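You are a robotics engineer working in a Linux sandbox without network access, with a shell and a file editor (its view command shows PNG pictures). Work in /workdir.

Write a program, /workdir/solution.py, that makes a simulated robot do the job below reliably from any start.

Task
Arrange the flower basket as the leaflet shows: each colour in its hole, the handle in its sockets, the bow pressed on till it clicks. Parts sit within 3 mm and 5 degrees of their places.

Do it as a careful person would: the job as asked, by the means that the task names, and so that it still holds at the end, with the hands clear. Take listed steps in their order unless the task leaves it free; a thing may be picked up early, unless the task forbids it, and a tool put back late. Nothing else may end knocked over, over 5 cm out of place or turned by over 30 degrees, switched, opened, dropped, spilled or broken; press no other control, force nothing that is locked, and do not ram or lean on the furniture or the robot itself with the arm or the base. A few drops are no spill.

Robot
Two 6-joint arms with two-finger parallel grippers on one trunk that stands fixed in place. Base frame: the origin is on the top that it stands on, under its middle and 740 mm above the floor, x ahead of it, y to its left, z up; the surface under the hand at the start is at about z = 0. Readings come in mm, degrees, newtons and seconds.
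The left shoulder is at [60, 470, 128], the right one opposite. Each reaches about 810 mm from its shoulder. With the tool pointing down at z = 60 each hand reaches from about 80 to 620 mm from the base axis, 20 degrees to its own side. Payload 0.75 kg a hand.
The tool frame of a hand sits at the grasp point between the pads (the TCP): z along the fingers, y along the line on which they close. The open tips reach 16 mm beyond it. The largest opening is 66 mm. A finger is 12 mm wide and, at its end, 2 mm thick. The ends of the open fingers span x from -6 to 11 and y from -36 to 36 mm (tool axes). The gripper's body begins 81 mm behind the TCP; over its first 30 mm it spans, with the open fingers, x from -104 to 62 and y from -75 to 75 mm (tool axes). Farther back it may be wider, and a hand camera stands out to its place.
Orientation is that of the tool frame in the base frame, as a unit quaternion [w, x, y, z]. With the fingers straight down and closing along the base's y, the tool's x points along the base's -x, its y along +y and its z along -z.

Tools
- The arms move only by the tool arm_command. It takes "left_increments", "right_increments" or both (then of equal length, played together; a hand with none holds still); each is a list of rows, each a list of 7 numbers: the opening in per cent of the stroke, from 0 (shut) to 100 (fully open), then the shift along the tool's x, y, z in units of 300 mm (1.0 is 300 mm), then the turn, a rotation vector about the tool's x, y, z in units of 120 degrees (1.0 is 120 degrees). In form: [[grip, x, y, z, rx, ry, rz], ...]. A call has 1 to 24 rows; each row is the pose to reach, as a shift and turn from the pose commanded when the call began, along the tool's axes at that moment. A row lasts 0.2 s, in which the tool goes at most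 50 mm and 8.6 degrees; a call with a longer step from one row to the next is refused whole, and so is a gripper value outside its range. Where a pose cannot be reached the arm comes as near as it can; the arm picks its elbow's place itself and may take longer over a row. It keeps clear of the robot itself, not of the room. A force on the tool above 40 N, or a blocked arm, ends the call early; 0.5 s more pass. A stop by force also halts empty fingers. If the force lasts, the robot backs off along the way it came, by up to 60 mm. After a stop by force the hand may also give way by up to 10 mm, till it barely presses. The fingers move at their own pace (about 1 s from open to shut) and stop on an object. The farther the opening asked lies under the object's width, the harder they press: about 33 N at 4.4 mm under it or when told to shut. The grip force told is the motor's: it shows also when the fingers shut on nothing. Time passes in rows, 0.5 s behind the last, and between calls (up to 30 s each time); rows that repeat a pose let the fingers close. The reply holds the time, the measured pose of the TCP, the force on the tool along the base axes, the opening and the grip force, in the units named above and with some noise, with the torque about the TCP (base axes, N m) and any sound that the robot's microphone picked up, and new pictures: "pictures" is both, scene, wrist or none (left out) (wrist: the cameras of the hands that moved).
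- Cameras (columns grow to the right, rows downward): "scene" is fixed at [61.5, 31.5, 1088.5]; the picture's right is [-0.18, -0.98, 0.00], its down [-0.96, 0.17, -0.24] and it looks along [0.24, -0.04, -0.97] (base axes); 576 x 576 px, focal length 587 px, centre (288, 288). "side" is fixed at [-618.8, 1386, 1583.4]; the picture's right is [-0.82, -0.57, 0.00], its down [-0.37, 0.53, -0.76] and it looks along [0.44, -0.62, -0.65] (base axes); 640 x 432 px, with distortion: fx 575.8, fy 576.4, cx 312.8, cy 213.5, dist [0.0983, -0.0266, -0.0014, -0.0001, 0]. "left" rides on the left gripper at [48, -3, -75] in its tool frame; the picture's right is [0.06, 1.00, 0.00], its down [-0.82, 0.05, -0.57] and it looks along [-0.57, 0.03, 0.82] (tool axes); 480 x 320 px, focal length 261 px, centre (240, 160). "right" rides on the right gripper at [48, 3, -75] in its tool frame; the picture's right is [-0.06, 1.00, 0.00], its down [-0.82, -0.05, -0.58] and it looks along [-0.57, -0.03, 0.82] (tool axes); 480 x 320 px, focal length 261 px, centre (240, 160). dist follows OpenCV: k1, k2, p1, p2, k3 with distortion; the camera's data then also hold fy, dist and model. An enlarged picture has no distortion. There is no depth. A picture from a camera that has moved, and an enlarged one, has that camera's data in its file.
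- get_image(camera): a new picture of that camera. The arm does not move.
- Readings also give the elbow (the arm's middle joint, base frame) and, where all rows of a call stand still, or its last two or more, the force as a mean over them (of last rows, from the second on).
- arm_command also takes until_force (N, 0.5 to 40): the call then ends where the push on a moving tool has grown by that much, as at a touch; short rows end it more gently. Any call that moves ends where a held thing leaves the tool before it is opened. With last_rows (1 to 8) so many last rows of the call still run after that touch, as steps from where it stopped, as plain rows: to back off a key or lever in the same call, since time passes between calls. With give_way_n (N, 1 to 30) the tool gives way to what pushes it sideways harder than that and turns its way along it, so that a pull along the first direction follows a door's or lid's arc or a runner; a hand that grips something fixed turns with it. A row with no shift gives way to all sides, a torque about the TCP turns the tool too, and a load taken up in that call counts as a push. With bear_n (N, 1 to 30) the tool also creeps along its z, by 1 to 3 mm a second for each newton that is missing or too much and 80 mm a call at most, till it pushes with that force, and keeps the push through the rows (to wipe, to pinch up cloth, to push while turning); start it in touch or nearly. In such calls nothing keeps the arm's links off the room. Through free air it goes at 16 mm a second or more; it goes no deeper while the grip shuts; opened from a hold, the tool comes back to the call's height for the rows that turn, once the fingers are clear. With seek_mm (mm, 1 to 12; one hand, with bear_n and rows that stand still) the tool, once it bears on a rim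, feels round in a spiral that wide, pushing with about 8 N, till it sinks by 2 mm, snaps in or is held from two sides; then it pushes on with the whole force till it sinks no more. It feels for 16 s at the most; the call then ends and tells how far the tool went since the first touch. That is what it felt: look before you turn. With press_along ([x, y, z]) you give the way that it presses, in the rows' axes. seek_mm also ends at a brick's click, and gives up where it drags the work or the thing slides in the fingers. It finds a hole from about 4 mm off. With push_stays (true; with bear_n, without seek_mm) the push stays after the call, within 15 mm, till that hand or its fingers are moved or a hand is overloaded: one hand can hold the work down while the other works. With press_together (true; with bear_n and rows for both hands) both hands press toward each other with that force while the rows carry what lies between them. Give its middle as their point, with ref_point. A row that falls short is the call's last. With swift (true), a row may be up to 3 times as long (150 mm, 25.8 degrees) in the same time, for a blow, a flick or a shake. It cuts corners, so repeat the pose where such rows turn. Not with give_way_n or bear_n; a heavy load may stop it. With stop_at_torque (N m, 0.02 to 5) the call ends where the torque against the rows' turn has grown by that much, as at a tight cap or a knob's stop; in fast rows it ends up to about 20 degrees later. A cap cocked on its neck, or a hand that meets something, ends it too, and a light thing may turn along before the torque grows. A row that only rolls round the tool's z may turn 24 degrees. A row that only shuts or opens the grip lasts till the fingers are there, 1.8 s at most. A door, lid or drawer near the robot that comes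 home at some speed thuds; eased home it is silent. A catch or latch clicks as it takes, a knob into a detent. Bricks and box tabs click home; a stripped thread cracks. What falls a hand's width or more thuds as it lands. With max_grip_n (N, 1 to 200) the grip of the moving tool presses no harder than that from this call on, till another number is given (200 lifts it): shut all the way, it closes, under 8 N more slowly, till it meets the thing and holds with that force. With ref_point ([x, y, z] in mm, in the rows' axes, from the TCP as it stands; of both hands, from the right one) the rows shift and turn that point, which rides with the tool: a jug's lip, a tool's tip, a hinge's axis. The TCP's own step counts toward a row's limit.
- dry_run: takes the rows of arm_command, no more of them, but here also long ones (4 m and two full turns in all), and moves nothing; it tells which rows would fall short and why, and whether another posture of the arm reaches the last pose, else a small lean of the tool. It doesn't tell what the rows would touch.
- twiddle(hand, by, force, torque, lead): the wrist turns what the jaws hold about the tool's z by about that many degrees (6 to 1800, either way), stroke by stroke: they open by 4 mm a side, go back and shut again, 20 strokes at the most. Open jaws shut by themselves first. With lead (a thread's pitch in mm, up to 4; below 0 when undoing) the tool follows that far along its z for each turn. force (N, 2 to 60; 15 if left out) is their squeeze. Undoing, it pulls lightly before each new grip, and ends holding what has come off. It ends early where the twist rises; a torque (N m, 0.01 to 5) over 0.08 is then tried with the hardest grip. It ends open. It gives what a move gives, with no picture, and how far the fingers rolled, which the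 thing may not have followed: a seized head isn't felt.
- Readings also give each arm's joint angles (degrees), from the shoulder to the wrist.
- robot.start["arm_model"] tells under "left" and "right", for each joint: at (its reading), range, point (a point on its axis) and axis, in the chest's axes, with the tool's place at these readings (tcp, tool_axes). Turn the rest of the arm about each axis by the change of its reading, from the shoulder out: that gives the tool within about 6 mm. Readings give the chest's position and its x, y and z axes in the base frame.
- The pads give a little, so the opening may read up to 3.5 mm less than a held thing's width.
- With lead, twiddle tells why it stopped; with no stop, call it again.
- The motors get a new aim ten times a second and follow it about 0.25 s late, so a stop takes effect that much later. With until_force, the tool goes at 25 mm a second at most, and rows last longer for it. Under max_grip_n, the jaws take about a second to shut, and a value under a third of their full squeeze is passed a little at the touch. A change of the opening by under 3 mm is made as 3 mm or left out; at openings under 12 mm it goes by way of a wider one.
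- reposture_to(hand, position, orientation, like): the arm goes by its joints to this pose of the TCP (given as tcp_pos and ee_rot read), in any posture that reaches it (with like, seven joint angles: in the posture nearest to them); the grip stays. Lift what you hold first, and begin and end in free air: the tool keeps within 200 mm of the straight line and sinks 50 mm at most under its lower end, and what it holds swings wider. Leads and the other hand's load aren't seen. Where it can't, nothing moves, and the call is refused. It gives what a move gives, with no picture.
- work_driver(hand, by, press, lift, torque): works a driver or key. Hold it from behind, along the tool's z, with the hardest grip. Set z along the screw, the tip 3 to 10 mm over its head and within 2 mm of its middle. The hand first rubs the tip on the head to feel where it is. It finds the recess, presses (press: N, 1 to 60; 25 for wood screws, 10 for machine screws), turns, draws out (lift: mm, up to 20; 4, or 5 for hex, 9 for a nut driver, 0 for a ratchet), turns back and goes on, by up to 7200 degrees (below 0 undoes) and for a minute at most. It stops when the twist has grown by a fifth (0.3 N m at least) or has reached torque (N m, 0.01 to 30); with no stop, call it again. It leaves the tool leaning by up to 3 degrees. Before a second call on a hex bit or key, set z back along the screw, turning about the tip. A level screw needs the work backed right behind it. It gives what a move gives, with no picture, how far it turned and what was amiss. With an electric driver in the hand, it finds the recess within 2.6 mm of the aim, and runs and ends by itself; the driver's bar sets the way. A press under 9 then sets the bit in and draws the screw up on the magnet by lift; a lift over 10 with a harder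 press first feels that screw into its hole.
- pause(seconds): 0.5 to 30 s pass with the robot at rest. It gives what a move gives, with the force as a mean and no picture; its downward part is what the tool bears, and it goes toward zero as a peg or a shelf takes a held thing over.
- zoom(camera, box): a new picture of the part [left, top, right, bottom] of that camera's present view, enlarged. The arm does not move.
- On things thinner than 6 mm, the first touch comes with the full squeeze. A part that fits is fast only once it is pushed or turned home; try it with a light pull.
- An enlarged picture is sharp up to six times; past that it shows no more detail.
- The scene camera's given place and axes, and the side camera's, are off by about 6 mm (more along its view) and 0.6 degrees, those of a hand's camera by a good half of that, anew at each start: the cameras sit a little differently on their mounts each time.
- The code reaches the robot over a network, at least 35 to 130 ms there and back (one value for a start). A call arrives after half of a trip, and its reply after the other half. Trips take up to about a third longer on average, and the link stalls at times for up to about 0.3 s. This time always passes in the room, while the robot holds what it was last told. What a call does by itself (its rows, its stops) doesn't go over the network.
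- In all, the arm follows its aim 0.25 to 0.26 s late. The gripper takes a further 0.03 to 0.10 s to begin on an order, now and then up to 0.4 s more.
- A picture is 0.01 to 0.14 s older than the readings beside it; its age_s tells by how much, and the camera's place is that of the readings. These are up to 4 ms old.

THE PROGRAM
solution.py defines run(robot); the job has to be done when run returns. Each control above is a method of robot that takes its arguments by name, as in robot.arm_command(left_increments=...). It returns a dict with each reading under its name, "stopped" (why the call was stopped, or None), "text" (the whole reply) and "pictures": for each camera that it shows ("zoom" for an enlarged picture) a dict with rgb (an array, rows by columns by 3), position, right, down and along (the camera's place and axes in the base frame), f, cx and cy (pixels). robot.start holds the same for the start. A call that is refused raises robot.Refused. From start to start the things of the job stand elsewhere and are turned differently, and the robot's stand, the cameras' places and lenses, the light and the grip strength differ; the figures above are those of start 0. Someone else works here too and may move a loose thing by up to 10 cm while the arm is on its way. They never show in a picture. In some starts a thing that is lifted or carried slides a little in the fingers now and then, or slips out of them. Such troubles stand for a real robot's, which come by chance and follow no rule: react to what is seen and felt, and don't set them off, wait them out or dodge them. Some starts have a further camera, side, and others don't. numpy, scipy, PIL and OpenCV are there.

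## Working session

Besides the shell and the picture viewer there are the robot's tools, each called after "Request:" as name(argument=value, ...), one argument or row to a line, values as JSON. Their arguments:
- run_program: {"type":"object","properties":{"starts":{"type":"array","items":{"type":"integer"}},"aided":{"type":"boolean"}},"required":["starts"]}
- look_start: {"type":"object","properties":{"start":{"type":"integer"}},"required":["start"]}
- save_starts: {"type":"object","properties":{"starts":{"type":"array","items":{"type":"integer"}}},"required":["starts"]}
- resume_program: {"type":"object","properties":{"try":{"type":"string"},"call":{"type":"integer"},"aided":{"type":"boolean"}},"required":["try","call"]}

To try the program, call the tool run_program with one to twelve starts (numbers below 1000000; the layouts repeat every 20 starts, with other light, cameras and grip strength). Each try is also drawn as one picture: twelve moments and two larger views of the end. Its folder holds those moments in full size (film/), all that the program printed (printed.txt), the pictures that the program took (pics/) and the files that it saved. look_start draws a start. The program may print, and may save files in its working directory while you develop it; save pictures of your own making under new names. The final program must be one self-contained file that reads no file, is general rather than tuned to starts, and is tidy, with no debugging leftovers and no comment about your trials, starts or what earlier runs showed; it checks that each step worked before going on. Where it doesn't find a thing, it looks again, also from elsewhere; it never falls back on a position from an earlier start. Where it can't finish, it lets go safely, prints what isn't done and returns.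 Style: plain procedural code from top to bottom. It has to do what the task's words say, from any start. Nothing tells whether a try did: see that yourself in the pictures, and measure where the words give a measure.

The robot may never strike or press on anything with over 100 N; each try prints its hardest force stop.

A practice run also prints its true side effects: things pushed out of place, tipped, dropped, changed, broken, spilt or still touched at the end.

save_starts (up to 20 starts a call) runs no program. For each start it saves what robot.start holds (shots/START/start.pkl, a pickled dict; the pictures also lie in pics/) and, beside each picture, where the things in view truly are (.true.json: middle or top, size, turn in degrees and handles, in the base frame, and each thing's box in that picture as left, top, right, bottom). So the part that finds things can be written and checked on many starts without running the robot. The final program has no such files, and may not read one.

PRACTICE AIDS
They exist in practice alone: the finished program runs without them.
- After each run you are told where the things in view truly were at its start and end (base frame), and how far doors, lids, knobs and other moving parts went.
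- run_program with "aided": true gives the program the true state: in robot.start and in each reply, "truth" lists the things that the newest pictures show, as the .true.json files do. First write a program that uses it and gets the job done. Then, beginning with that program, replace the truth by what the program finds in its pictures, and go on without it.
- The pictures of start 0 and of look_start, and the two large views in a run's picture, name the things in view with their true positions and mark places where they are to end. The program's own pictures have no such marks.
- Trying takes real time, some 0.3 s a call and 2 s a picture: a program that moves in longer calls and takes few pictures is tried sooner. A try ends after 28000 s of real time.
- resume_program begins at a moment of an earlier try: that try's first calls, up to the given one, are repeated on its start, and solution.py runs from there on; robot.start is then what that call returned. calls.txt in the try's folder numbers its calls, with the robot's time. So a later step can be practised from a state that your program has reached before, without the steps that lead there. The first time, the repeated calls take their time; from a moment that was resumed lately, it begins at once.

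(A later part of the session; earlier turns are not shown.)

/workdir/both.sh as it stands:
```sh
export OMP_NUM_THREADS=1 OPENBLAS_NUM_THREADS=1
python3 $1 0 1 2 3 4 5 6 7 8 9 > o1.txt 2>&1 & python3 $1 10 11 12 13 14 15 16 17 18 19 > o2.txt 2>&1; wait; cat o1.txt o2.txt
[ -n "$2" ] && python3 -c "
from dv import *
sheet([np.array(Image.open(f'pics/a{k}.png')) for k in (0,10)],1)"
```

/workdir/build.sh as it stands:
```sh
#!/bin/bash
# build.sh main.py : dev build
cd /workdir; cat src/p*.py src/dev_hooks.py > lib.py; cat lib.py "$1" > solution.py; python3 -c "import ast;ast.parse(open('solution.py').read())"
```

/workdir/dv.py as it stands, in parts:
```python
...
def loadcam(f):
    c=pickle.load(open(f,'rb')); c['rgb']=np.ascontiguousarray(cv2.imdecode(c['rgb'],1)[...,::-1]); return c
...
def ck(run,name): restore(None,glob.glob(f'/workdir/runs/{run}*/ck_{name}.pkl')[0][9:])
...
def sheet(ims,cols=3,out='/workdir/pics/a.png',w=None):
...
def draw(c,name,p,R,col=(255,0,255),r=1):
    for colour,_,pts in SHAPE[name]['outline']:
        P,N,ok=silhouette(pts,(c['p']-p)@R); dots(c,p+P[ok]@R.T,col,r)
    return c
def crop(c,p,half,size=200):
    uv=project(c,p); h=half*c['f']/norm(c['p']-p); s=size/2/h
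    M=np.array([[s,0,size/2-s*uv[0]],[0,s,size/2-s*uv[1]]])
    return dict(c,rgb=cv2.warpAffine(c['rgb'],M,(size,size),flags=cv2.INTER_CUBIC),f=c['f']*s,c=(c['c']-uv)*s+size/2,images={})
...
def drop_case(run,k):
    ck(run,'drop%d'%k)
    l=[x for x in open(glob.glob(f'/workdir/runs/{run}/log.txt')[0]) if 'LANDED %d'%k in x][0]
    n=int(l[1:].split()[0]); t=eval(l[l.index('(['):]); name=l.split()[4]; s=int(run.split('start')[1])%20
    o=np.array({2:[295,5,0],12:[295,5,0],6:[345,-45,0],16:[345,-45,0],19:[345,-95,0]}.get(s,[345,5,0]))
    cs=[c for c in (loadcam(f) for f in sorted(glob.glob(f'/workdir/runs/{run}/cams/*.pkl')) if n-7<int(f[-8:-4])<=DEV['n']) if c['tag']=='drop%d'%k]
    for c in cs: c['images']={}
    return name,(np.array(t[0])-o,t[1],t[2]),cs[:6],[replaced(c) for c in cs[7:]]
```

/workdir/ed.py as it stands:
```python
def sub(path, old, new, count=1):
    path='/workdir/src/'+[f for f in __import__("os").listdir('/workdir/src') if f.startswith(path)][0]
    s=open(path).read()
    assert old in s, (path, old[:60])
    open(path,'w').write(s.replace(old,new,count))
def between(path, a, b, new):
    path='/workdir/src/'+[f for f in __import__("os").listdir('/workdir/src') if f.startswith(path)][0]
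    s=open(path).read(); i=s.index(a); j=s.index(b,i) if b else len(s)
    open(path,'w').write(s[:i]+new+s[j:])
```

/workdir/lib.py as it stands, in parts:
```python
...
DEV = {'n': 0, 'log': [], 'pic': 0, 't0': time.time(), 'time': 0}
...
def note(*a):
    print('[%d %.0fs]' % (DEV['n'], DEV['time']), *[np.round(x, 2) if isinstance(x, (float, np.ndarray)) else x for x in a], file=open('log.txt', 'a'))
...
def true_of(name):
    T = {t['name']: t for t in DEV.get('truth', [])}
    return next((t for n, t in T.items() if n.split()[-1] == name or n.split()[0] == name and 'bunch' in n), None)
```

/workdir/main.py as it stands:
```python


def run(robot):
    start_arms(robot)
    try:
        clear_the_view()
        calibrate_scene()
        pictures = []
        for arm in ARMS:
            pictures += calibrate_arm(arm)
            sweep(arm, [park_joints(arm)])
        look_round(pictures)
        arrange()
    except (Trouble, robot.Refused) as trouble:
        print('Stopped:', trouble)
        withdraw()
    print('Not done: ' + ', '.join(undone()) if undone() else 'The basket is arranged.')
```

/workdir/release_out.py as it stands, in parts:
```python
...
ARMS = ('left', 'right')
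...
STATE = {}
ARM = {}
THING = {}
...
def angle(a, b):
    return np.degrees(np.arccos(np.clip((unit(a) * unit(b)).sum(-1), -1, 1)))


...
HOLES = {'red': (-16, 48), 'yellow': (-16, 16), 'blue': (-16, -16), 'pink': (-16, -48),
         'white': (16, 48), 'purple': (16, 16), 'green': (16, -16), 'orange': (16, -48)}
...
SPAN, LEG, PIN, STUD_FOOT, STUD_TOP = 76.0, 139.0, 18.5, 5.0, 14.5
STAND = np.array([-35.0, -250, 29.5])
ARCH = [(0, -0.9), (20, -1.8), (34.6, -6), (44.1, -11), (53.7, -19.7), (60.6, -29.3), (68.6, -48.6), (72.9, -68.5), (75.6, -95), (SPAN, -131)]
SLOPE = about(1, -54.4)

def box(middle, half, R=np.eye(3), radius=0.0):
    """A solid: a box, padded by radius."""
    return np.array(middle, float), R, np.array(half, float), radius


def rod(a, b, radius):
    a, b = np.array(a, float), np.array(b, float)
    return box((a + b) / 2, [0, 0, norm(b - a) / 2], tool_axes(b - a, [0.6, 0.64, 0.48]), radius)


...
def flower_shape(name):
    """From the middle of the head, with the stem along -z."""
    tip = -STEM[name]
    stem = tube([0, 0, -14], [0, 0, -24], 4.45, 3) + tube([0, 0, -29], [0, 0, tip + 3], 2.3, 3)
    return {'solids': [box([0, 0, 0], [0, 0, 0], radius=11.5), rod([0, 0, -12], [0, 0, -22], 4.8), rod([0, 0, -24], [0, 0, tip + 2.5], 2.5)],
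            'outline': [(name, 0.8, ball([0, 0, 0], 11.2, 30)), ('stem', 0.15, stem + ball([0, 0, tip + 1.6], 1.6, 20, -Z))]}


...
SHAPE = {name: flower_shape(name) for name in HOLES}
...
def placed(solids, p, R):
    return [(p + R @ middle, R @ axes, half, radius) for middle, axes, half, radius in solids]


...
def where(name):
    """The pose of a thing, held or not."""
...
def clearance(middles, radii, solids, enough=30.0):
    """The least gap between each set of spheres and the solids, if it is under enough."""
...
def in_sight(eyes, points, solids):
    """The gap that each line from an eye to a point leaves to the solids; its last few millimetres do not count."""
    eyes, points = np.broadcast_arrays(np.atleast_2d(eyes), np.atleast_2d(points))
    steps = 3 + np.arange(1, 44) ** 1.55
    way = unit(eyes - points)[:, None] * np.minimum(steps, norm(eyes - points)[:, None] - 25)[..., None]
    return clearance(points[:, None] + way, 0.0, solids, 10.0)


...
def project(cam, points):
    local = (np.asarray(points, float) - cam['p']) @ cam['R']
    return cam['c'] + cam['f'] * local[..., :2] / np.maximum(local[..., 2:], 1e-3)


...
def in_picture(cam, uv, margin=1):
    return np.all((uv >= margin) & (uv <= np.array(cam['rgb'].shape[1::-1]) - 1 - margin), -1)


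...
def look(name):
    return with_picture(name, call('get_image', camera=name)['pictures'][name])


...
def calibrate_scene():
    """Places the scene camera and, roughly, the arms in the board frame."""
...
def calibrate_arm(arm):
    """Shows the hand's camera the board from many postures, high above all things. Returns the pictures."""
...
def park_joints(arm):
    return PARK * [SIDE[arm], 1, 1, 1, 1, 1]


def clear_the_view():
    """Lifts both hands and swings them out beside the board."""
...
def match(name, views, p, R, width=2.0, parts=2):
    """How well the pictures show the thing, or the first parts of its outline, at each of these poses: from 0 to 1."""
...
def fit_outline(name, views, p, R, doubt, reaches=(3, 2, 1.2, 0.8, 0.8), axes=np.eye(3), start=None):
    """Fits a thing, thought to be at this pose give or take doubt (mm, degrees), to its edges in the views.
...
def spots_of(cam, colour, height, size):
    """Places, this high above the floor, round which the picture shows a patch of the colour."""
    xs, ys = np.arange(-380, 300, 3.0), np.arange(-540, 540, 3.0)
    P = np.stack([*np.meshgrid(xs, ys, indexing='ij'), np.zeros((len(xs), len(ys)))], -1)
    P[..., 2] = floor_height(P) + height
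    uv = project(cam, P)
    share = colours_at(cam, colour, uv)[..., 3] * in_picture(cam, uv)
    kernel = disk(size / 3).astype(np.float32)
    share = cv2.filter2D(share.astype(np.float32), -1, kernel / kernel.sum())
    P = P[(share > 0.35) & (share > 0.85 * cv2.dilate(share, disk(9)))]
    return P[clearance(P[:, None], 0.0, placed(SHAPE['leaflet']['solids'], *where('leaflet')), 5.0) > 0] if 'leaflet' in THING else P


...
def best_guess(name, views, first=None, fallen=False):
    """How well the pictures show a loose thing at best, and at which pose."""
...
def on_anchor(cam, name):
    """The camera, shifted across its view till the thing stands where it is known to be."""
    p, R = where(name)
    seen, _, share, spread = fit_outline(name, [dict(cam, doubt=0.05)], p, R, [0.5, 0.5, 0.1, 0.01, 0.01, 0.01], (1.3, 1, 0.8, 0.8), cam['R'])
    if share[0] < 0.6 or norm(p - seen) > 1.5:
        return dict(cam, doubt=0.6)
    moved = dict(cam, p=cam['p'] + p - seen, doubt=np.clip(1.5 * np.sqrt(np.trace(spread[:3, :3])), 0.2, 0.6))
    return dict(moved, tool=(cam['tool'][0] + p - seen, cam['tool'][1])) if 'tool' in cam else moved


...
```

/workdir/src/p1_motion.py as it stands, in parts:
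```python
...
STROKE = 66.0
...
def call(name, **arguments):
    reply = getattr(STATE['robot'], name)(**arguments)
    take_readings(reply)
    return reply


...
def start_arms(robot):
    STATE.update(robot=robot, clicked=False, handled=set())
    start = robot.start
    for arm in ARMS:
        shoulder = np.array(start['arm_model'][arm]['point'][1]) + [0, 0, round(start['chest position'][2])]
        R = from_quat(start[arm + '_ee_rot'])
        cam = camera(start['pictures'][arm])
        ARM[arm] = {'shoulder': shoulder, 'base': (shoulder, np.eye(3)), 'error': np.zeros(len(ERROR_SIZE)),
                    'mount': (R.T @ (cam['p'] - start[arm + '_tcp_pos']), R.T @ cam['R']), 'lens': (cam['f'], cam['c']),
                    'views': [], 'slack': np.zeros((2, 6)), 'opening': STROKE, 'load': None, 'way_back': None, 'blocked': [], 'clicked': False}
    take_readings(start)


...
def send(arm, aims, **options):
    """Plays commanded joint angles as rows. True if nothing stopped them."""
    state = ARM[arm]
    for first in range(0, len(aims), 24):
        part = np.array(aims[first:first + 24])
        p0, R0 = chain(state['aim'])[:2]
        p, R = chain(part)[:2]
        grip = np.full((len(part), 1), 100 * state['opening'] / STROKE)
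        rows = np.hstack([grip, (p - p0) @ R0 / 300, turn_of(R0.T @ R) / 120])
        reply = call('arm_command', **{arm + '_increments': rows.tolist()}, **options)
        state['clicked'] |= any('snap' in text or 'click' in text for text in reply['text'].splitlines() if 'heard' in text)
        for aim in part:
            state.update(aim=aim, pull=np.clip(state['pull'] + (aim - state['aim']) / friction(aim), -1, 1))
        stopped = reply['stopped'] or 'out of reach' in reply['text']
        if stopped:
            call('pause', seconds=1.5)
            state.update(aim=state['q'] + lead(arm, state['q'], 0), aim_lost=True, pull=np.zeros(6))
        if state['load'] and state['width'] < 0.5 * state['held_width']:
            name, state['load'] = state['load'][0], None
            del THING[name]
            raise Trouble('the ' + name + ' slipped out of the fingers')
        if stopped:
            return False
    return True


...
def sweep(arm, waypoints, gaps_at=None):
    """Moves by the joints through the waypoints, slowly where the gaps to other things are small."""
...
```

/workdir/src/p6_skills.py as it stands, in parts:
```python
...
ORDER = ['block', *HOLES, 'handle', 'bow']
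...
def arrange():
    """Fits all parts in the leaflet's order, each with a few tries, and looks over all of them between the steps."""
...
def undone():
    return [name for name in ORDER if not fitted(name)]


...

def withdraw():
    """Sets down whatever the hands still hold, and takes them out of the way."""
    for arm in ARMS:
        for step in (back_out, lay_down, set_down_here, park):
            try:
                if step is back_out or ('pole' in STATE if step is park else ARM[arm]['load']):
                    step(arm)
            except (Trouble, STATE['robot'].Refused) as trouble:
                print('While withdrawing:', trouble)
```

```bash
cd /workdir && python3 - <<'E'
from ed import *
sub('p1','''        if stopped:
            call('pause', seconds=1.5)
''','''        if 'left the tool' in reply['text']:
            call('pause', seconds=1.5)
        if stopped:
''')
sub('p1',"""'views': [], 'slack': np.zeros((2, 6)), 'opening': STROKE, 'load': None, 'way_back': None, 'blocked': [], 'clicked': False}""",
"""'views': [], 'slack': np.zeros((2, 6)), 'opening': STROKE, 'load': None, 'way_back': None, 'blocked': [],
                    'clicked': False}""")
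sub('p2',"""(68.6, -48.6), (72.9, -68.5), (75.6, -95), (SPAN, -131)]""","""(68.6, -48.6), (72.9, -68.5),
        (75.6, -95), (SPAN, -131)]""")
sub('p2',"""    return {'solids': [box([0, 0, 0], [0, 0, 0], radius=11.5), rod([0, 0, -12], [0, 0, -22], 4.8), rod([0, 0, -24], [0, 0, tip + 2.5], 2.5)],
""","""    return {'solids': [box(0 * Z, 0 * Z, radius=11.5), rod([0, 0, -12], [0, 0, -22], 4.8), rod([0, 0, -24], [0, 0, tip + 2.5], 2.5)],
""")
sub('p4',"""    seen, _, share, spread = fit_outline(name, [dict(cam, doubt=0.05)], p, R, [0.5, 0.5, 0.1, 0.01, 0.01, 0.01], (1.3, 1, 0.8, 0.8), cam['R'])
""","""    doubt = [0.5, 0.5, 0.1, 0.01, 0.01, 0.01]
    seen, _, share, spread = fit_outline(name, [dict(cam, doubt=0.05)], p, R, doubt, (1.3, 1, 0.8, 0.8), cam['R'])
""")
between('p6','def withdraw():',None,'''def withdraw():
    """Sets down whatever the hands still hold, and takes them out of the way."""
    for arm in ARMS:
        if_possible(back_out, arm)
        for step in (lay_down, set_down_here):
            if ARM[arm]['load']:
                if_possible(step, arm)
        if 'pole' in STATE:
            if_possible(back_out, arm)
            if_possible(park, arm)
''')
sub('p6','def withdraw():','''def if_possible(step, arm):
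    try:
        step(arm)
    except (Trouble, STATE['robot'].Refused) as trouble:
        print('While withdrawing:', trouble)


def withdraw():''')
E
python3 release.py; cat > e16.py <<'E'


_pick = pick
def pick(name, arm, grip, at):
    if name not in DEV.setdefault('dropped', set()) and name in ('handle', 'bow', DEV['flower']):
        DEV['dropped'].add(name)
        DEV['drop_name'] = name
        DEV['drop'] = int(DEV['random'].integers(*{'handle': (24, 42), 'bow': (17, 38)}.get(name, (25, 45))))
    _pick(name, arm, grip, at)

_look_round = look_round
def look_round(pictures=None):
    _look_round(pictures)
    for name in ORDER:
        if name in THING and THING[name]['fallen']:
            look('scene')
            t = true_of(name)
            note('TRUE', name, t and (t['centre'], t['yaw'], t['tilt']), THING[name]['p'].round(1), round(float(angle(THING[name]['R'][:, 2], Z))))


def run(robot):
    start_arms(robot)
    DEV['limit'] = 3800
    DEV['random'] = np.random.default_rng(int(abs(robot.start['left_tcp_pos'][0] * 977 + robot.start['right_tcp_pos'][1] * 131)))
    DEV['flower'] = list(HOLES)[DEV['random'].integers(3, 8)]
    try:
        clear_the_view()
        calibrate_scene()
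        pictures = []
        for arm in ARMS:
            pictures += calibrate_arm(arm)
            sweep(arm, [park_joints(arm)])
        look_round(pictures)
        arrange()
    except (Trouble, robot.Refused) as trouble:
        print('Stopped:', trouble)
        withdraw()
    print('Not done: ' + ', '.join(undone()) if undone() else 'The basket is arranged.')
E
./build.sh main.py && bash both.sh t11.py | cut -c1-220 | tail -44; ./build.sh e16.py; df -h /workdir | tail -1
```

```text
unused globals set()
undefined set()
lines 2211 long 0
0 30s red:l-55(-10) pin:[orange]r-50(-12)>r70k(-15)>r40(-5) ora:r45(-5)
1 29s yel:r-25(-9)
2 17s yel:r-55(-8)
3 56s 
4 30s yel:[purple]r-50(-12)>r-110k(-16)>l40(-6) pur:r45(-5)
5 59s yel:[purple]r50(-12)>r80(-14)>r40(-5) pur:r45(-5)
6 37s blu:r-55(-9)
7 47s yel:r-55(-10)
8 11s pin:l-50(-8)
9 28s red:l55(-8) blu:[purple]r-50(-12)>r-110(-15)>r55(-7) pin:r55(-9) pur:r45(-5)
10 32s blu:r-55(-11)
11 25s 
12 20s blu:r-55(-11) pin:r-35(-7)
13 16s 
14 42s 
15 39s 
16 34s 
17 21s blu:r-55(-9)
18 32s 
19 62s yel:[purple]r-50(-13)>r70k(-14)>r40(-5) pur:r45(-6) bow:r-35(-10)
/dev/vda        252G   24G   58G  29% /
```

Request:
run_program(
  starts=[9,10,11,12,13,14,15,16,17],
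  aided=true,
)

```text
start 9: the program ran to its end; ended at 2344 s after 1694 calls; force stops 0; side effects: none; picture: runs/032_start9/film.png
truly, at the start (base frame, mm): stem block middle [299.0, 301.0, 24.0], turned -101.0 degrees; red bud bunch middle [483.0, 331.0, 11.0], turned 102.0 degrees; yellow bud bunch middle [502.0, -218.0, 12.0], turned -140.0 degrees; blue bud bunch middle [367.0, -283.0, 14.0], turned -60.0 degrees; pink bud bunch middle [471.0, 59.0, 14.0], turned -24.0 degrees; white bud bunch middle [421.0, 225.0, 61.0], turned -90.0 degrees; purple bud bunch middle [421.0, -270.0, 61.0], turned -90.0 degrees; green bud bunch middle [419.0, 334.0, 61.0], turned -90.0 degrees; orange bud bunch middle [421.0, -160.0, 61.0], turned -90.0 degrees; basket handle middle [310.0, -245.0, 97.0], turned -90.0 degrees; ribbon bow middle [248.0, -234.0, 14.0], turned 101.0 degrees; cane flower basket middle [345.0, 5.0, 32.0], turned -90.0 degrees; grey parts board middle [345.0, 5.0, 19.0], turned -90.0 degrees; basket leaflet middle [628.0, -11.0, 133.0], turned -91.0 degrees
truly, at the end (base frame, mm): stem block middle [345.0, 4.0, 46.0], turned -90.0 degrees; red bud bunch middle [329.0, 53.0, 73.0], turned 24.0 degrees; yellow bud bunch middle [329.0, 21.0, 73.0], turned -157.0 degrees; blue bud bunch middle [328.0, -11.0, 73.0], turned 175.0 degrees; pink bud bunch middle [329.0, -43.0, 73.0], turned 94.0 degrees; white bud bunch middle [361.0, 51.0, 87.0], turned -59.0 degrees; purple bud bunch middle [361.0, 19.0, 87.0], turned 25.0 degrees; green bud bunch middle [361.0, -13.0, 87.0], turned 156.0 degrees; orange bud bunch middle [361.0, -45.0, 87.0], turned -25.0 degrees; basket handle middle [345.0, 5.0, 113.0],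 turned 90.0 degrees; ribbon bow middle [345.0, 5.0, 198.0], turned 90.0 degrees
Trying again: the purple slipped out of the fingers
Trying again: the handle slipped out of the fingers
Trying again: the handle slipped out of the fingers
Trying again: the handle does not sit in its place
Trying again: the handle has shifted in the fingers
Trying again: the handle does not sit in its place
Trying again: the bow slipped out of the fingers
Trying again: the bow slipped out of the fingers
The basket is arranged.

start 10: the program ran to its end; ended at 1438 s after 992 calls; force stops 0; side effects: none; picture: runs/032_start10/film.png
truly, at the start (base frame, mm): stem block middle [290.0, 251.0, 24.0], turned 111.0 degrees; red bud bunch middle [371.0, 298.0, 14.0], turned 178.0 degrees; yellow bud bunch middle [488.0, -219.0, 12.0], turned -102.0 degrees; blue bud bunch middle [435.0, -394.0, 12.0], turned -144.0 degrees; pink bud bunch middle [379.0, 187.0, 14.0], turned -11.0 degrees; white bud bunch middle [421.0, 225.0, 61.0], turned -90.0 degrees; purple bud bunch middle [421.0, -270.0, 61.0], turned -90.0 degrees; green bud bunch middle [419.0, 334.0, 61.0], turned -90.0 degrees; orange bud bunch middle [421.0, -160.0, 61.0], turned -90.0 degrees; basket handle middle [310.0, -245.0, 97.0], turned -90.0 degrees; ribbon bow middle [199.0, -237.0, 14.0], turned -162.0 degrees; cane flower basket middle [345.0, 5.0, 32.0], turned -90.0 degrees; grey parts board middle [345.0, 5.0, 19.0], turned -90.0 degrees; basket leaflet middle [630.0, 5.0, 133.0], turned -90.0 degrees
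truly, at the end (base frame, mm): stem block middle [344.0, 4.0, 46.0], turned 90.0 degrees; red bud bunch middle [329.0, 52.0, 73.0], turned 95.0 degrees; yellow bud bunch middle [329.0, 20.0, 73.0], turned 175.0 degrees; blue bud bunch middle [328.0, -11.0, 73.0], turned 174.0 degrees; pink bud bunch middle [327.0, -44.0, 73.0], turned -176.0 degrees; white bud bunch middle [406.0, 82.0, 14.0], turned -167.0 degrees; purple bud bunch middle [421.0, -270.0, 61.0], turned -90.0 degrees; green bud bunch middle [419.0, 334.0, 61.0], turned -90.0 degrees; orange bud bunch middle [421.0, -160.0, 61.0], turned -90.0 degrees; basket handle middle [310.0, -245.0, 97.0], turned -90.0 degrees; ribbon bow middle [199.0, -237.0, 14.0], turned -162.0 degrees
Trying again: the white slipped out of the fingers
Trying again: the white is not where it was
Trying again: the white is not where it was
Trying again: the white is not where it was
Trying again: the white is not where it was
Trying again: the white is not where it was
Trying again: the white is not where it was
Trying again: the white is not where it was
Stopped: there were too many tries at the white
Not done: white, purple, green, orange, handle, bow

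start 11: the program ran to its end; ended at 1715 s after 1292 calls; force stops 0; side effects: none; picture: runs/032_start11/film.png
truly, at the start (base frame, mm): stem block middle [296.0, 286.0, 24.0], turned 38.0 degrees; red bud bunch middle [471.0, 315.0, 16.0], turned 65.0 degrees; yellow bud bunch middle [457.0, -321.0, 14.0], turned -15.0 degrees; blue bud bunch middle [486.0, -240.0, 11.0], turned 63.0 degrees; pink bud bunch middle [497.0, 28.0, 12.0], turned -156.0 degrees; white bud bunch middle [421.0, 225.0, 61.0], turned -90.0 degrees; purple bud bunch middle [421.0, -270.0, 61.0], turned -90.0 degrees; green bud bunch middle [419.0, 334.0, 61.0], turned -90.0 degrees; orange bud bunch middle [421.0, -160.0, 61.0], turned -90.0 degrees; basket handle middle [310.0, -245.0, 97.0], turned -90.0 degrees; ribbon bow middle [227.0, -282.0, 14.0], turned 158.0 degrees; cane flower basket middle [345.0, 5.0, 32.0], turned -90.0 degrees; grey parts board middle [345.0, 5.0, 19.0], turned -90.0 degrees; basket leaflet middle [630.0, 5.0, 133.0], turned -90.0 degrees
truly, at the end (base frame, mm): stem block middle [344.0, 5.0, 46.0], turned -90.0 degrees; red bud bunch middle [327.0, 53.0, 73.0], turned 104.0 degrees; yellow bud bunch middle [329.0, 21.0, 73.0], turned 176.0 degrees; blue bud bunch middle [329.0, -11.0, 73.0], turned 176.0 degrees; pink bud bunch middle [329.0, -42.0, 73.0], turned 15.0 degrees; white bud bunch middle [361.0, 54.0, 87.0], turned -82.0 degrees; purple bud bunch middle [359.0, 21.0, 87.0], turned -103.0 degrees; green bud bunch middle [361.0, -12.0, 87.0], turned -45.0 degrees; orange bud bunch middle [360.0, -42.0, 87.0], turned -126.0 degrees; basket handle middle [345.0, 5.0, 113.0], turned -90.0 degrees; ribbon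 bow middle [345.0, 5.0, 198.0], turned 91.0 degrees
Trying again: the pink has shifted in the fingers
Trying again: the green slipped out of the fingers
Trying again: the green is not where it was
Trying again: the fingers missed the green
Trying again: the handle slipped out of the fingers
Trying again: the bow slipped out of the fingers
The basket is arranged.

start 12: the program ran to its end; ended at 1413 s after 1092 calls; force stops 0; side effects: none; picture: runs/032_start12/film.png
truly, at the start (base frame, mm): stem block middle [262.0, 320.0, 24.0], turned -170.0 degrees; red bud bunch middle [229.0, 139.0, 14.0], turned 9.0 degrees; yellow bud bunch middle [342.0, -370.0, 14.0], turned 90.0 degrees; blue bud bunch middle [308.0, -280.0, 14.0], turned 20.0 degrees; pink bud bunch middle [450.0, 55.0, 12.0], turned -28.0 degrees; white bud bunch middle [371.0, 225.0, 61.0], turned -90.0 degrees; purple bud bunch middle [371.0, -270.0, 61.0], turned -90.0 degrees; green bud bunch middle [369.0, 334.0, 61.0], turned -90.0 degrees; orange bud bunch middle [371.0, -160.0, 61.0], turned -90.0 degrees; basket handle middle [260.0, -245.0, 97.0], turned -90.0 degrees; ribbon bow middle [107.0, -168.0, 8.0], turned 56.0 degrees; cane flower basket middle [295.0, 5.0, 32.0], turned -90.0 degrees; grey parts board middle [295.0, 5.0, 19.0], turned -90.0 degrees; basket leaflet middle [580.0, 5.0, 133.0], turned -90.0 degrees
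truly, at the end (base frame, mm): stem block middle [295.0, 5.0, 46.0], turned 91.0 degrees; red bud bunch middle [278.0, 53.0, 73.0], turned -15.0 degrees; yellow bud bunch middle [280.0, 21.0, 73.0], turned -175.0 degrees; blue bud bunch middle [278.0, -11.0, 73.0], turned -174.0 degrees; pink bud bunch middle [279.0, -42.0, 73.0], turned -153.0 degrees; white bud bunch middle [312.0, 53.0, 87.0], turned -72.0 degrees; purple bud bunch middle [311.0, 23.0, 87.0], turned -94.0 degrees; green bud bunch middle [312.0, -9.0, 87.0], turned 114.0 degrees; orange bud bunch middle [311.0, -44.0, 87.0], turned -14.0 degrees; basket handle middle [295.0, 5.0, 113.0], turned -90.0 degrees; ribbon bow middle [295.0, 5.0, 198.0], turned -90.0 degrees
Trying again: the green slipped out of the fingers
Trying again: the handle slipped out of the fingers
Trying again: the bow slipped out of the fingers
The basket is arranged.

start 13: the program ran to its end; ended at 1030 s after 870 calls; force stops 0; side effects: none; picture: runs/032_start13/film.png
truly, at the start (base frame, mm): stem block middle [282.0, 334.0, 24.0], turned -122.0 degrees; red bud bunch middle [302.0, 179.0, 14.0], turned 161.0 degrees; yellow bud bunch middle [459.0, -398.0, 10.0], turned 24.0 degrees; blue bud bunch middle [298.0, -369.0, 14.0], turned 92.0 degrees; pink bud bunch middle [483.0, 53.0, 11.0], turned 99.0 degrees; white bud bunch middle [421.0, 225.0, 61.0], turned -90.0 degrees; purple bud bunch middle [421.0, -270.0, 61.0], turned -90.0 degrees; green bud bunch middle [419.0, 334.0, 61.0], turned -90.0 degrees; orange bud bunch middle [421.0, -160.0, 61.0], turned -90.0 degrees; basket handle middle [310.0, -245.0, 97.0], turned -90.0 degrees; ribbon bow middle [234.0, -278.0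, 14.0], turned 110.0 degrees; cane flower basket middle [345.0, 5.0, 32.0], turned -90.0 degrees; grey parts board middle [345.0, 5.0, 19.0], turned -90.0 degrees; basket leaflet middle [630.0, 5.0, 133.0], turned -90.0 degrees
truly, at the end (base frame, mm): stem block middle [346.0, 5.0, 46.0], turned 90.0 degrees; red bud bunch middle [329.0, 53.0, 73.0], turned 75.0 degrees; yellow bud bunch middle [330.0, 21.0, 73.0], turned -114.0 degrees; blue bud bunch middle [329.0, -11.0, 73.0], turned -169.0 degrees; pink bud bunch middle [329.0, -43.0, 73.0], turned -15.0 degrees; white bud bunch middle [361.0, 53.0, 87.0], turned -156.0 degrees; purple bud bunch middle [362.0, 20.0, 87.0], turned -92.0 degrees; green bud bunch middle [361.0, -10.0, 87.0], turned -156.0 degrees; orange bud bunch middle [528.0, 97.0, 8.0], turned -4.0 degrees; basket handle middle [310.0, -245.0, 97.0], turned -90.0 degrees; ribbon bow middle [234.0, -278.0, 14.0], turned 110.0 degrees
Trying again: the orange slipped out of the fingers
Trying again: the hands cannot get at the orange
Trying again: the hands cannot get at the orange
Trying again: the hands cannot get at the orange
Trying again: the hands cannot get at the orange
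Trying again: the hands cannot get at the orange
Trying again: the hands cannot get at the orange
Trying again: the hands cannot get at the orange
Stopped: there were too many tries at the orange
Not done: orange, handle, bow

start 14: the program ran to its end; ended at 1845 s after 1431 calls; force stops 0; side effects: none; picture: runs/032_start14/film.png
truly, at the start (base frame, mm): stem block middle [300.0, 312.0, 24.0], turned -131.0 degrees; red bud bunch middle [401.0, 393.0, 11.0], turned 177.0 degrees; yellow bud bunch middle [340.0, -354.0, 14.0], turned -81.0 degrees; blue bud bunch middle [499.0, -259.0, 10.0], turned 145.0 degrees; pink bud bunch middle [435.0, 121.0, 14.0], turned -96.0 degrees; white bud bunch middle [421.0, 225.0, 61.0], turned -90.0 degrees; purple bud bunch middle [421.0, -270.0, 61.0], turned -90.0 degrees; green bud bunch middle [419.0, 334.0, 61.0], turned -90.0 degrees; orange bud bunch middle [421.0, -160.0, 61.0], turned -90.0 degrees; basket handle middle [310.0, -245.0, 97.0], turned -90.0 degrees; ribbon bow middle [241.0, -222.0, 14.0], turned -156.0 degrees; cane flower basket middle [345.0, 5.0, 32.0], turned -90.0 degrees; grey parts board middle [345.0, 5.0, 19.0], turned -90.0 degrees; basket leaflet middle [608.0, 18.0, 133.0], turned -90.0 degrees
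truly, at the end (base frame, mm): stem block middle [345.0, 6.0, 46.0], turned 90.0 degrees; red bud bunch middle [330.0, 53.0, 73.0], turned -34.0 degrees; yellow bud bunch middle [330.0, 22.0, 73.0], turned -155.0 degrees; blue bud bunch middle [328.0, -10.0, 73.0], turned -96.0 degrees; pink bud bunch middle [330.0, -43.0, 73.0], turned -155.0 degrees; white bud bunch middle [360.0, 54.0, 87.0], turned -144.0 degrees; purple bud bunch middle [360.0, 22.0, 87.0], turned -4.0 degrees; green bud bunch middle [361.0, -9.0, 87.0], turned -45.0 degrees; orange bud bunch middle [360.0, -41.0, 87.0], turned -75.0 degrees; basket handle middle [345.0, 5.0, 113.0], turned 90.0 degrees; ribbon bow middle [345.0, 5.0, 198.0], turned -90.0 degrees
Trying again: the green slipped out of the fingers
Trying again: the handle slipped out of the fingers
Trying again: the handle is not where it was
Trying again: the handle is not where it was
Trying again: the handle is not where it was
Trying again: the handle does not sit in its place
Trying again: the bow slipped out of the fingers
The basket is arranged.

start 15: the program ran to its end; ended at 1670 s after 1230 calls; force stops 0; side effects: none; picture: runs/032_start15/film.png
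truly, at the start (base frame, mm): stem block middle [317.0, 351.0, 24.0], turned 36.0 degrees; red bud bunch middle [305.0, 221.0, 14.0], turned 134.0 degrees; yellow bud bunch middle [440.0, -273.0, 40.0], turned 148.0 degrees; blue bud bunch middle [392.0, -365.0, 14.0], turned -160.0 degrees; pink bud bunch middle [417.0, 25.0, 39.0], turned -74.0 degrees; white bud bunch middle [421.0, 225.0, 61.0], turned -90.0 degrees; purple bud bunch middle [419.0, -269.0, 61.0], turned -90.0 degrees; green bud bunch middle [419.0, 334.0, 61.0], turned -90.0 degrees; orange bud bunch middle [421.0, -160.0, 61.0], turned -90.0 degrees; basket handle middle [310.0, -245.0, 97.0], turned -90.0 degrees; ribbon bow middle [185.0, -183.0, 11.0], turned 63.0 degrees; cane flower basket middle [345.0, 5.0, 32.0], turned -90.0 degrees; grey parts board middle [345.0, 5.0, 19.0], turned -90.0 degrees; basket leaflet middle [630.0, 5.0, 133.0], turned -90.0 degrees
truly, at the end (base frame, mm): stem block middle [345.0, 4.0, 46.0], turned -90.0 degrees; red bud bunch middle [329.0, 52.0, 73.0], turned 105.0 degrees; yellow bud bunch middle [328.0, 20.0, 73.0], turned 125.0 degrees; blue bud bunch middle [328.0, -12.0, 73.0], turned -176.0 degrees; pink bud bunch middle [330.0, -43.0, 73.0], turned -166.0 degrees; white bud bunch middle [362.0, 53.0, 87.0], turned -105.0 degrees; purple bud bunch middle [362.0, 20.0, 87.0], turned 116.0 degrees; green bud bunch middle [361.0, -13.0, 87.0], turned 164.0 degrees; orange bud bunch middle [361.0, -42.0, 87.0], turned -83.0 degrees; basket handle middle [345.0, 5.0, 113.0], turned -90.0 degrees; ribbon bow middle [345.0, 5.0, 198.0], turned 91.0 degrees
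Trying again: the purple slipped out of the fingers
Trying again: the handle slipped out of the fingers
Trying again: the bow slipped out of the fingers
The basket is arranged.

start 16: the program ran to its end; ended at 1069 s after 899 calls; force stops 0; side effects: none; picture: runs/032_start16/film.png
truly, at the start (base frame, mm): stem block middle [278.0, 133.0, 24.0], turned 98.0 degrees; red bud bunch middle [303.0, 316.0, 14.0], turned -64.0 degrees; yellow bud bunch middle [454.0, -425.0, 13.0], turned 145.0 degrees; blue bud bunch middle [464.0, -307.0, 14.0], turned 153.0 degrees; pink bud bunch middle [334.0, -175.0, 14.0], turned -87.0 degrees; white bud bunch middle [421.0, 175.0, 61.0], turned -90.0 degrees; purple bud bunch middle [421.0, -320.0, 61.0], turned -90.0 degrees; green bud bunch middle [419.0, 284.0, 61.0], turned -90.0 degrees; orange bud bunch middle [421.0, -210.0, 61.0], turned -90.0 degrees; basket handle middle [310.0, -295.0, 97.0], turned -90.0 degrees; ribbon bow middle [237.0, -321.0, 14.0], turned 149.0 degrees; cane flower basket middle [345.0, -45.0, 32.0], turned -90.0 degrees; grey parts board middle [345.0, -45.0, 19.0], turned -90.0 degrees
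truly, at the end (base frame, mm): stem block middle [345.0, -45.0, 46.0], turned -90.0 degrees; red bud bunch middle [329.0, 4.0, 73.0], turned -5.0 degrees; yellow bud bunch middle [328.0, -29.0, 73.0], turned -143.0 degrees; blue bud bunch middle [328.0, -61.0, 73.0], turned -176.0 degrees; pink bud bunch middle [328.0, -92.0, 73.0], turned -146.0 degrees; white bud bunch middle [361.0, 2.0, 87.0], turned -148.0 degrees; purple bud bunch middle [360.0, -30.0, 87.0], turned -23.0 degrees; green bud bunch middle [360.0, -60.0, 87.0], turned 134.0 degrees; orange bud bunch middle [512.0, -124.0, 8.0], turned 3.0 degrees; basket handle middle [310.0, -295.0, 97.0], turned -90.0 degrees; ribbon bow middle [237.0, -321.0, 14.0], turned 149.0 degrees
Trying again: the orange slipped out of the fingers
Trying again: the hands cannot get at the orange
Trying again: the hands cannot get at the orange
Trying again: the hands cannot get at the orange
Trying again: the hands cannot get at the orange
Trying again: the hands cannot get at the orange
Trying again: the hands cannot get at the orange
Trying again: the hands cannot get at the orange
Stopped: there were too many tries at the orange
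Not done: orange, handle, bow

start 17: the program ran to its end; ended at 1803 s after 1573 calls; force stops 0; side effects: none; picture: runs/032_start17/film.png
truly, at the start (base frame, mm): stem block middle [285.0, 348.0, 24.0], turned -176.0 degrees; red bud bunch middle [299.0, 182.0, 14.0], turned -68.0 degrees; yellow bud bunch middle [465.0, -369.0, 14.0], turned -169.0 degrees; blue bud bunch middle [401.0, -403.0, 12.0], turned -151.0 degrees; pink bud bunch middle [492.0, 150.0, 11.0], turned 75.0 degrees; white bud bunch middle [421.0, 225.0, 61.0], turned -90.0 degrees; purple bud bunch middle [421.0, -270.0, 61.0], turned -90.0 degrees; green bud bunch middle [419.0, 334.0, 61.0], turned -90.0 degrees; orange bud bunch middle [421.0, -160.0, 61.0], turned -90.0 degrees; basket handle middle [310.0, -245.0, 97.0], turned -90.0 degrees; ribbon bow middle [243.0, -265.0, 14.0], turned 54.0 degrees; cane flower basket middle [345.0, 5.0, 32.0], turned -90.0 degrees; grey parts board middle [345.0, 5.0, 19.0], turned -90.0 degrees; basket leaflet middle [630.0, 5.0, 133.0], turned -90.0 degrees
truly, at the end (base frame, mm): stem block middle [345.0, 5.0, 46.0], turned 90.0 degrees; red bud bunch middle [328.0, 53.0, 73.0], turned 88.0 degrees; yellow bud bunch middle [329.0, 21.0, 73.0], turned -147.0 degrees; blue bud bunch middle [328.0, -12.0, 73.0], turned 157.0 degrees; pink bud bunch middle [329.0, -44.0, 73.0], turned -48.0 degrees; white bud bunch middle [361.0, 52.0, 87.0], turned -64.0 degrees; purple bud bunch middle [362.0, 20.0, 87.0], turned -75.0 degrees; green bud bunch middle [362.0, -11.0, 87.0], turned -65.0 degrees; orange bud bunch middle [362.0, -43.0, 87.0], turned -35.0 degrees; basket handle middle [345.0, 5.0, 113.0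], turned -90.0 degrees; ribbon bow middle [345.0, 5.0, 198.0], turned -89.0 degrees
Trying again: the purple slipped out of the fingers
Trying again: the handle slipped out of the fingers
Trying again: the handle did not go in
Trying again: the bow slipped out of the fingers
The basket is arranged.
```

```bash
cd /workdir && rm -rf runs/032*/pics; for s in 10 13 16; do echo "== $s"; sed -n '/DROP/,$p' runs/032_start$s/log.txt | grep -v "travel" | cut -c1-190 | head -14; done;  python3 - <<'E'
from dv import *
import glob,re
ims=[]
for run in ('032_start10','032_start13','032_start16'):
    L=open(f'runs/{run}/log.txt').read().split('DROP')[1]
    n=int(re.search(r'\[(\d+) \d+s\] refit',L).group(1))
    for f in sorted(glob.glob(f'runs/{run}/cams/*.pkl')):
        k=int(f[-8:-4])
        if n-4<=k<=n:
            c=loadcam(f); g=f.replace('/cams/','/fits/')
            if os.path.exists(g):
                for name,p,R,cp in pickle.load(open(g,'rb'))[-1:]: draw(dict(c,p=cp),name,p,R,(255,0,255),r=1.0)
            ims.append(c)
    ims=ims[:-4]+ims[-3:] if len(ims)%3 else ims
sheet(ims,3,w=480)
E
```

```text
== 10
[619 778s] DROP white [ 35.27  86.36 168.77]
[620 779s] TROUBLE the white slipped out of the fingers
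[627 783s] missing white False
[669 853s] find white 0.34 [232.3  -71.22  82.89] [0.5  0.2  0.84]
[669 853s] CHECKPOINT white real 1294s
[673 872s] refit white score 0.24 shares [0.3  0.37] p [231.96 -70.28  84.66] z [ 0.5  -0.13  0.86] moved [-0.35  0.94  1.78] 19.1
[673 872s] TROUBLE the white is not where it was
[680 878s] missing white False
[722 948s] find white 0.34 [233.16 -70.38  86.73] [0.14 0.91 0.38]
[722 948s] CHECKPOINT white real 1394s
[726 966s] refit white score 0.3 shares [0.36 0.4 ] p [231.35 -68.2   86.83] z [0.11 0.92 0.36] moved [-1.81  2.18  0.1 ] 2.04
[726 966s] TROUBLE the white is not where it was
[733 972s] missing white False
[775 1042s] find white 0.34 [233.07 -71.07  86.51] [0.14 0.91 0.39]
== 13
[747 875s] DROP orange [ 20.26 -52.5  174.4 ]
[748 876s] text: heard: thud
[748 876s] TROUBLE the orange slipped out of the fingers
[755 880s] missing orange False
[797 948s] find orange 0.79 [177.79  54.95  11.22] [-0.1  -0.99  0.08]
[797 948s] CHECKPOINT orange real 1442s
[802 960s] refit orange score 0.72 shares [0.82 0.96] p [178.17  54.33  11.55] z [-0.11 -0.99  0.1 ] moved [ 0.37 -0.62  0.33] 1.46
[802 960s] sits orange [ 162.12  102.06 -113.14] [83.47 -9.15  0.46]
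[802 960s] TROUBLE the hands cannot get at the orange
[810 968s] CHECKPOINT orange real 1464s
[814 974s] refit orange score 0.76 shares [0.9  0.94] p [178.15  54.34  11.59] z [-0.11 -0.99  0.1 ] moved [-0.02  0.01  0.04] 0.11
[814 974s] sits orange [ 162.11  102.07 -113.09] [83.49 -9.    0.46]
[814 974s] TROUBLE the hands cannot get at the orange
[821 978s] CHECKPOINT orange real 1479s
== 16
[775 906s] DROP orange [ 15.65 -47.5  162.79]
[776 908s] text: heard: thud
[776 908s] TROUBLE the orange slipped out of the fingers
[786 923s] missing orange False
[828 990s] find orange 0.83 [163.61 -40.05  10.75] [-0.09  0.99  0.09]
[828 990s] CHECKPOINT orange real 1552s
[832 1000s] refit orange score 0.79 shares [0.93 1.  ] p [165.07 -40.81  10.83] z [-0.07  0.99  0.1 ] moved [ 1.46 -0.76  0.07] 1.05
[832 1000s] sits orange [ 148.89    7.2  -114.01] [-84.11  -6.27  -0.07]
[832 1000s] TROUBLE the hands cannot get at the orange
[839 1005s] CHECKPOINT orange real 1571s
[843 1011s] refit orange score 0.82 shares [0.94 1.  ] p [164.94 -40.78  11.01] z [-0.07  0.99  0.1 ] moved [-0.13  0.03  0.19] 0.09
[843 1011s] sits orange [ 148.76    7.23 -113.82] [-84.2   -6.27  -0.07]
[843 1011s] TROUBLE the hands cannot get at the orange
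[850 1016s] CHECKPOINT orange real 1587s
```

View /workdir/pics/a.png

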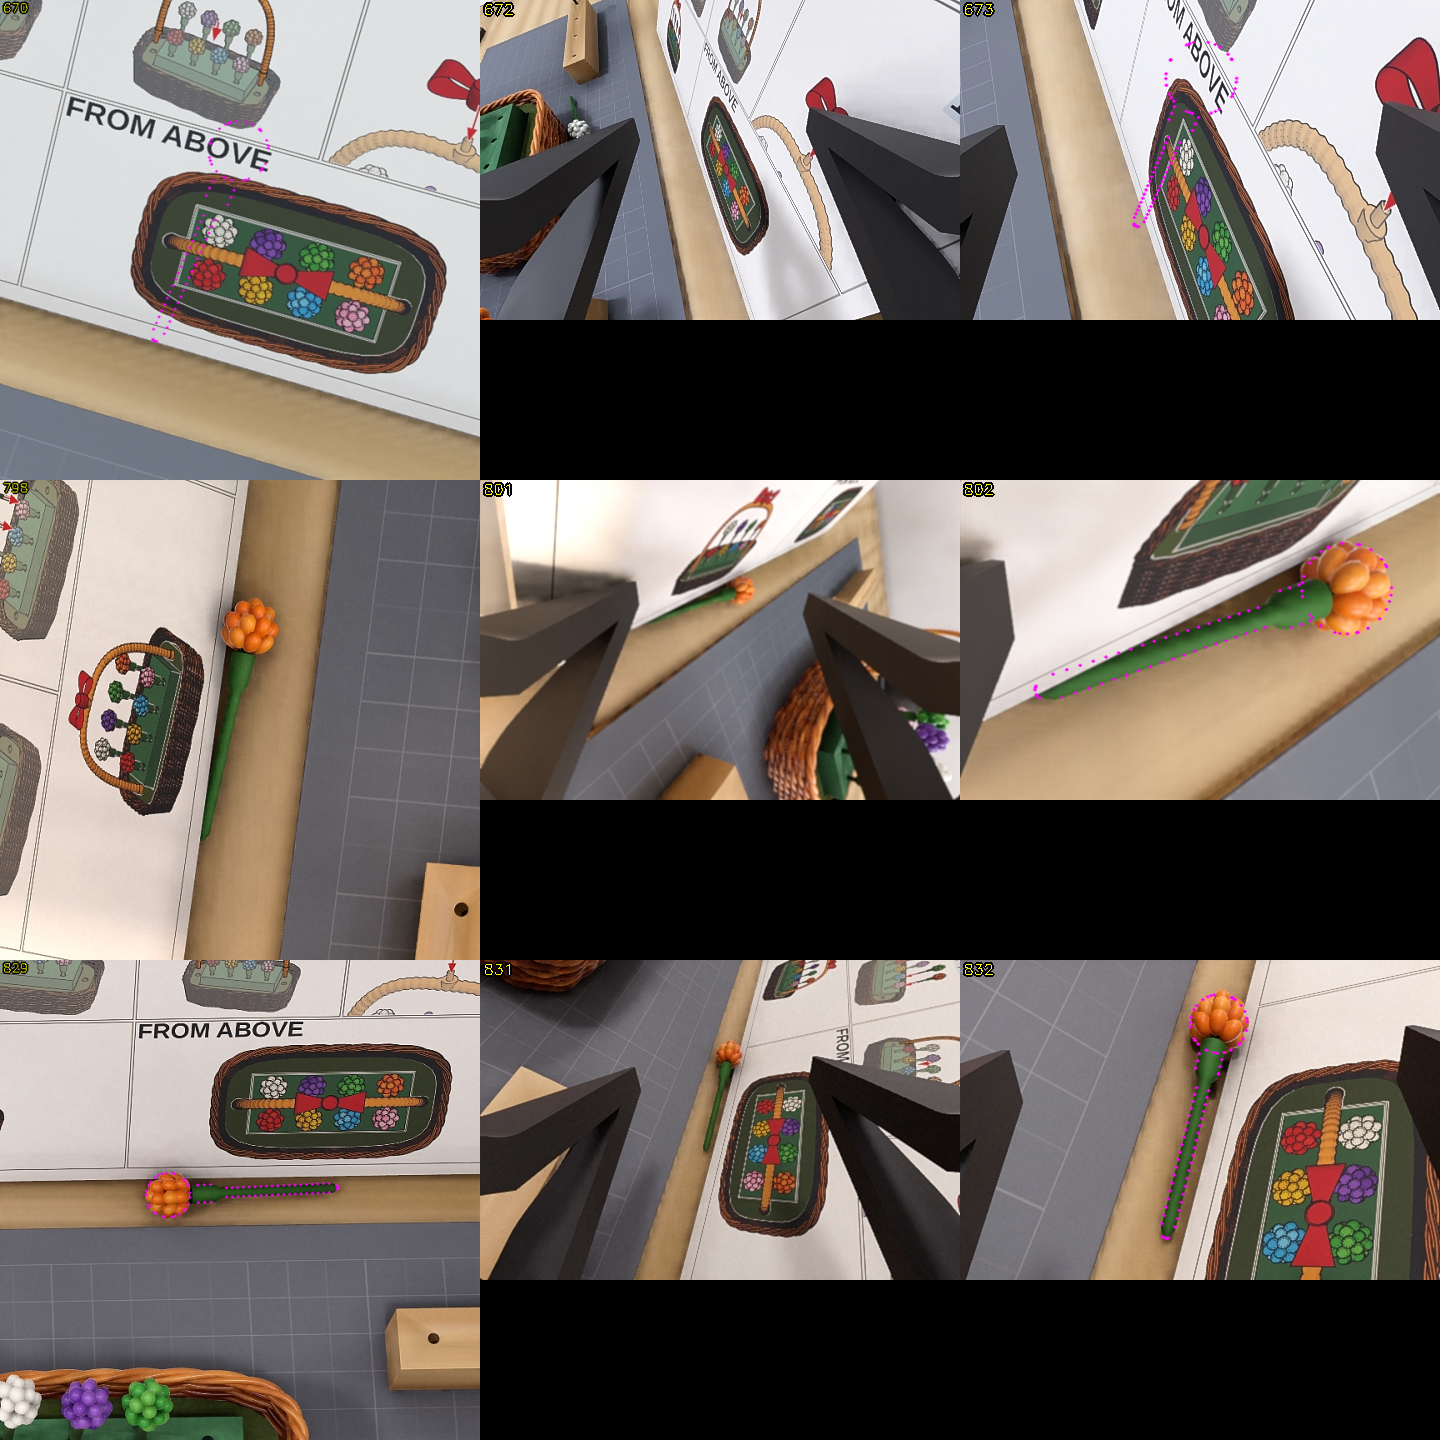

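```bash
cd /workdir && python3 - <<'E'
from ed import *
sub('p4','''    return P[clearance(P[:, None], 0.0, placed(SHAPE['leaflet']['solids'], *where('leaflet')), 5.0) > 0] if 'leaflet' in THING else P''',
'''    return P[in_sight(cam['p'], P, placed(SHAPE['leaflet']['solids'], *where('leaflet'))) > -2] if 'leaflet' in THING else P''')
E
./build.sh main.py; cat >> dv.py <<'E'
def search_case(run,n):
    """tiles and overview pictures that led to the find at call n"""
    cs=[loadcam(f) for f in sorted(glob.glob(f'/workdir/runs/{run}/cams/*.pkl')) if n-52<int(f[-8:-4])<=n]
    for c in cs: c['images']={}
    hands=[c for c in cs if c['name']!='scene' and c['f']<300][-20:]
    tiles=[c for c in cs if c['name']=='scene' and c['id']<hands[0]['id']][-6:]
    return tiles,hands
E
ls runs/032_start10/ck_white* runs/032_start13/ck_orange* runs/032_start16/ck_orange*| head -30 | tr '\n' ' '; cat > t49.py <<'E'
from dv import *
ck('032_start10','white2'); tiles,hands=search_case('032_start10',669); print([c['id'] for c in tiles+hands])
THING.pop('white')
for first in (6,None):
    t0=time.time(); r=best_guess('white',tiles+hands,first); print(r[0],r[1],r[2][:,2],time.time()-t0)
p,R=r[1:]
print([round(float(match('white',[c],p[None],R[None])[0]),2) for c in tiles+hands])
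sheet([draw(crop(c,p-40*R[:,2],70,200),'white',p,R) for c in tiles+hands if in_picture(c,project(c,p))],6)
E
python3 t49.py
```

```text
runs/032_start10/ck_white.pkl runs/032_start10/ck_white2.pkl runs/032_start10/ck_white3.pkl runs/032_start10/ck_white4.pkl runs/032_start10/ck_white5.pkl runs/032_start10/ck_white6.pkl runs/032_start10/ck_white7.pkl runs/032_start10/ck_white8.pkl runs/032_start13/ck_orange.pkl runs/032_start13/ck_orange2.pkl runs/032_start13/ck_orange3.pkl runs/032_start13/ck_orange4.pkl runs/032_start13/ck_orange5.pkl runs/032_start13/ck_orange6.pkl runs/032_start13/ck_orange7.pkl runs/032_start13/ck_orange8.pkl runs/032_start16/ck_orange.pkl runs/032_start16/ck_orange2.pkl runs/032_start16/ck_orange3.pkl runs/032_start16/ck_orange4.pkl runs/032_start16/ck_orange5.pkl runs/032_start16/ck_orange6.pkl runs/032_start16/ck_orange7.pkl runs/032_start16/ck_orange8.pkl runs/032_start16/ck_orange_over.pkl [622, 623, 624, 625, 626, 627, 629, 631, 633, 635, 637, 639, 641, 643, 645, 647, 650, 652, 654, 656, 658, 660, 662, 664, 666, 668]
0.3086530283814731 [ 188.54 -159.59   21.18] [-0.15 -0.99 -0.06] 8.153041362762451
0.3086530283814731 [ 188.54 -159.59   21.18] [-0.15 -0.99 -0.06] 8.731394052505493
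[0.02, 0.02, 0.02, 0.31, 0.34, 0.02, 0.02, 0.02, 0.02, 0.02, 0.02, 0.02, 0.02, 0.02, 0.02, 0.02, 0.36, 0.35, 0.05, 0.35, 0.06, 0.02, 0.02, 0.02, 0.16, 0.02]
```

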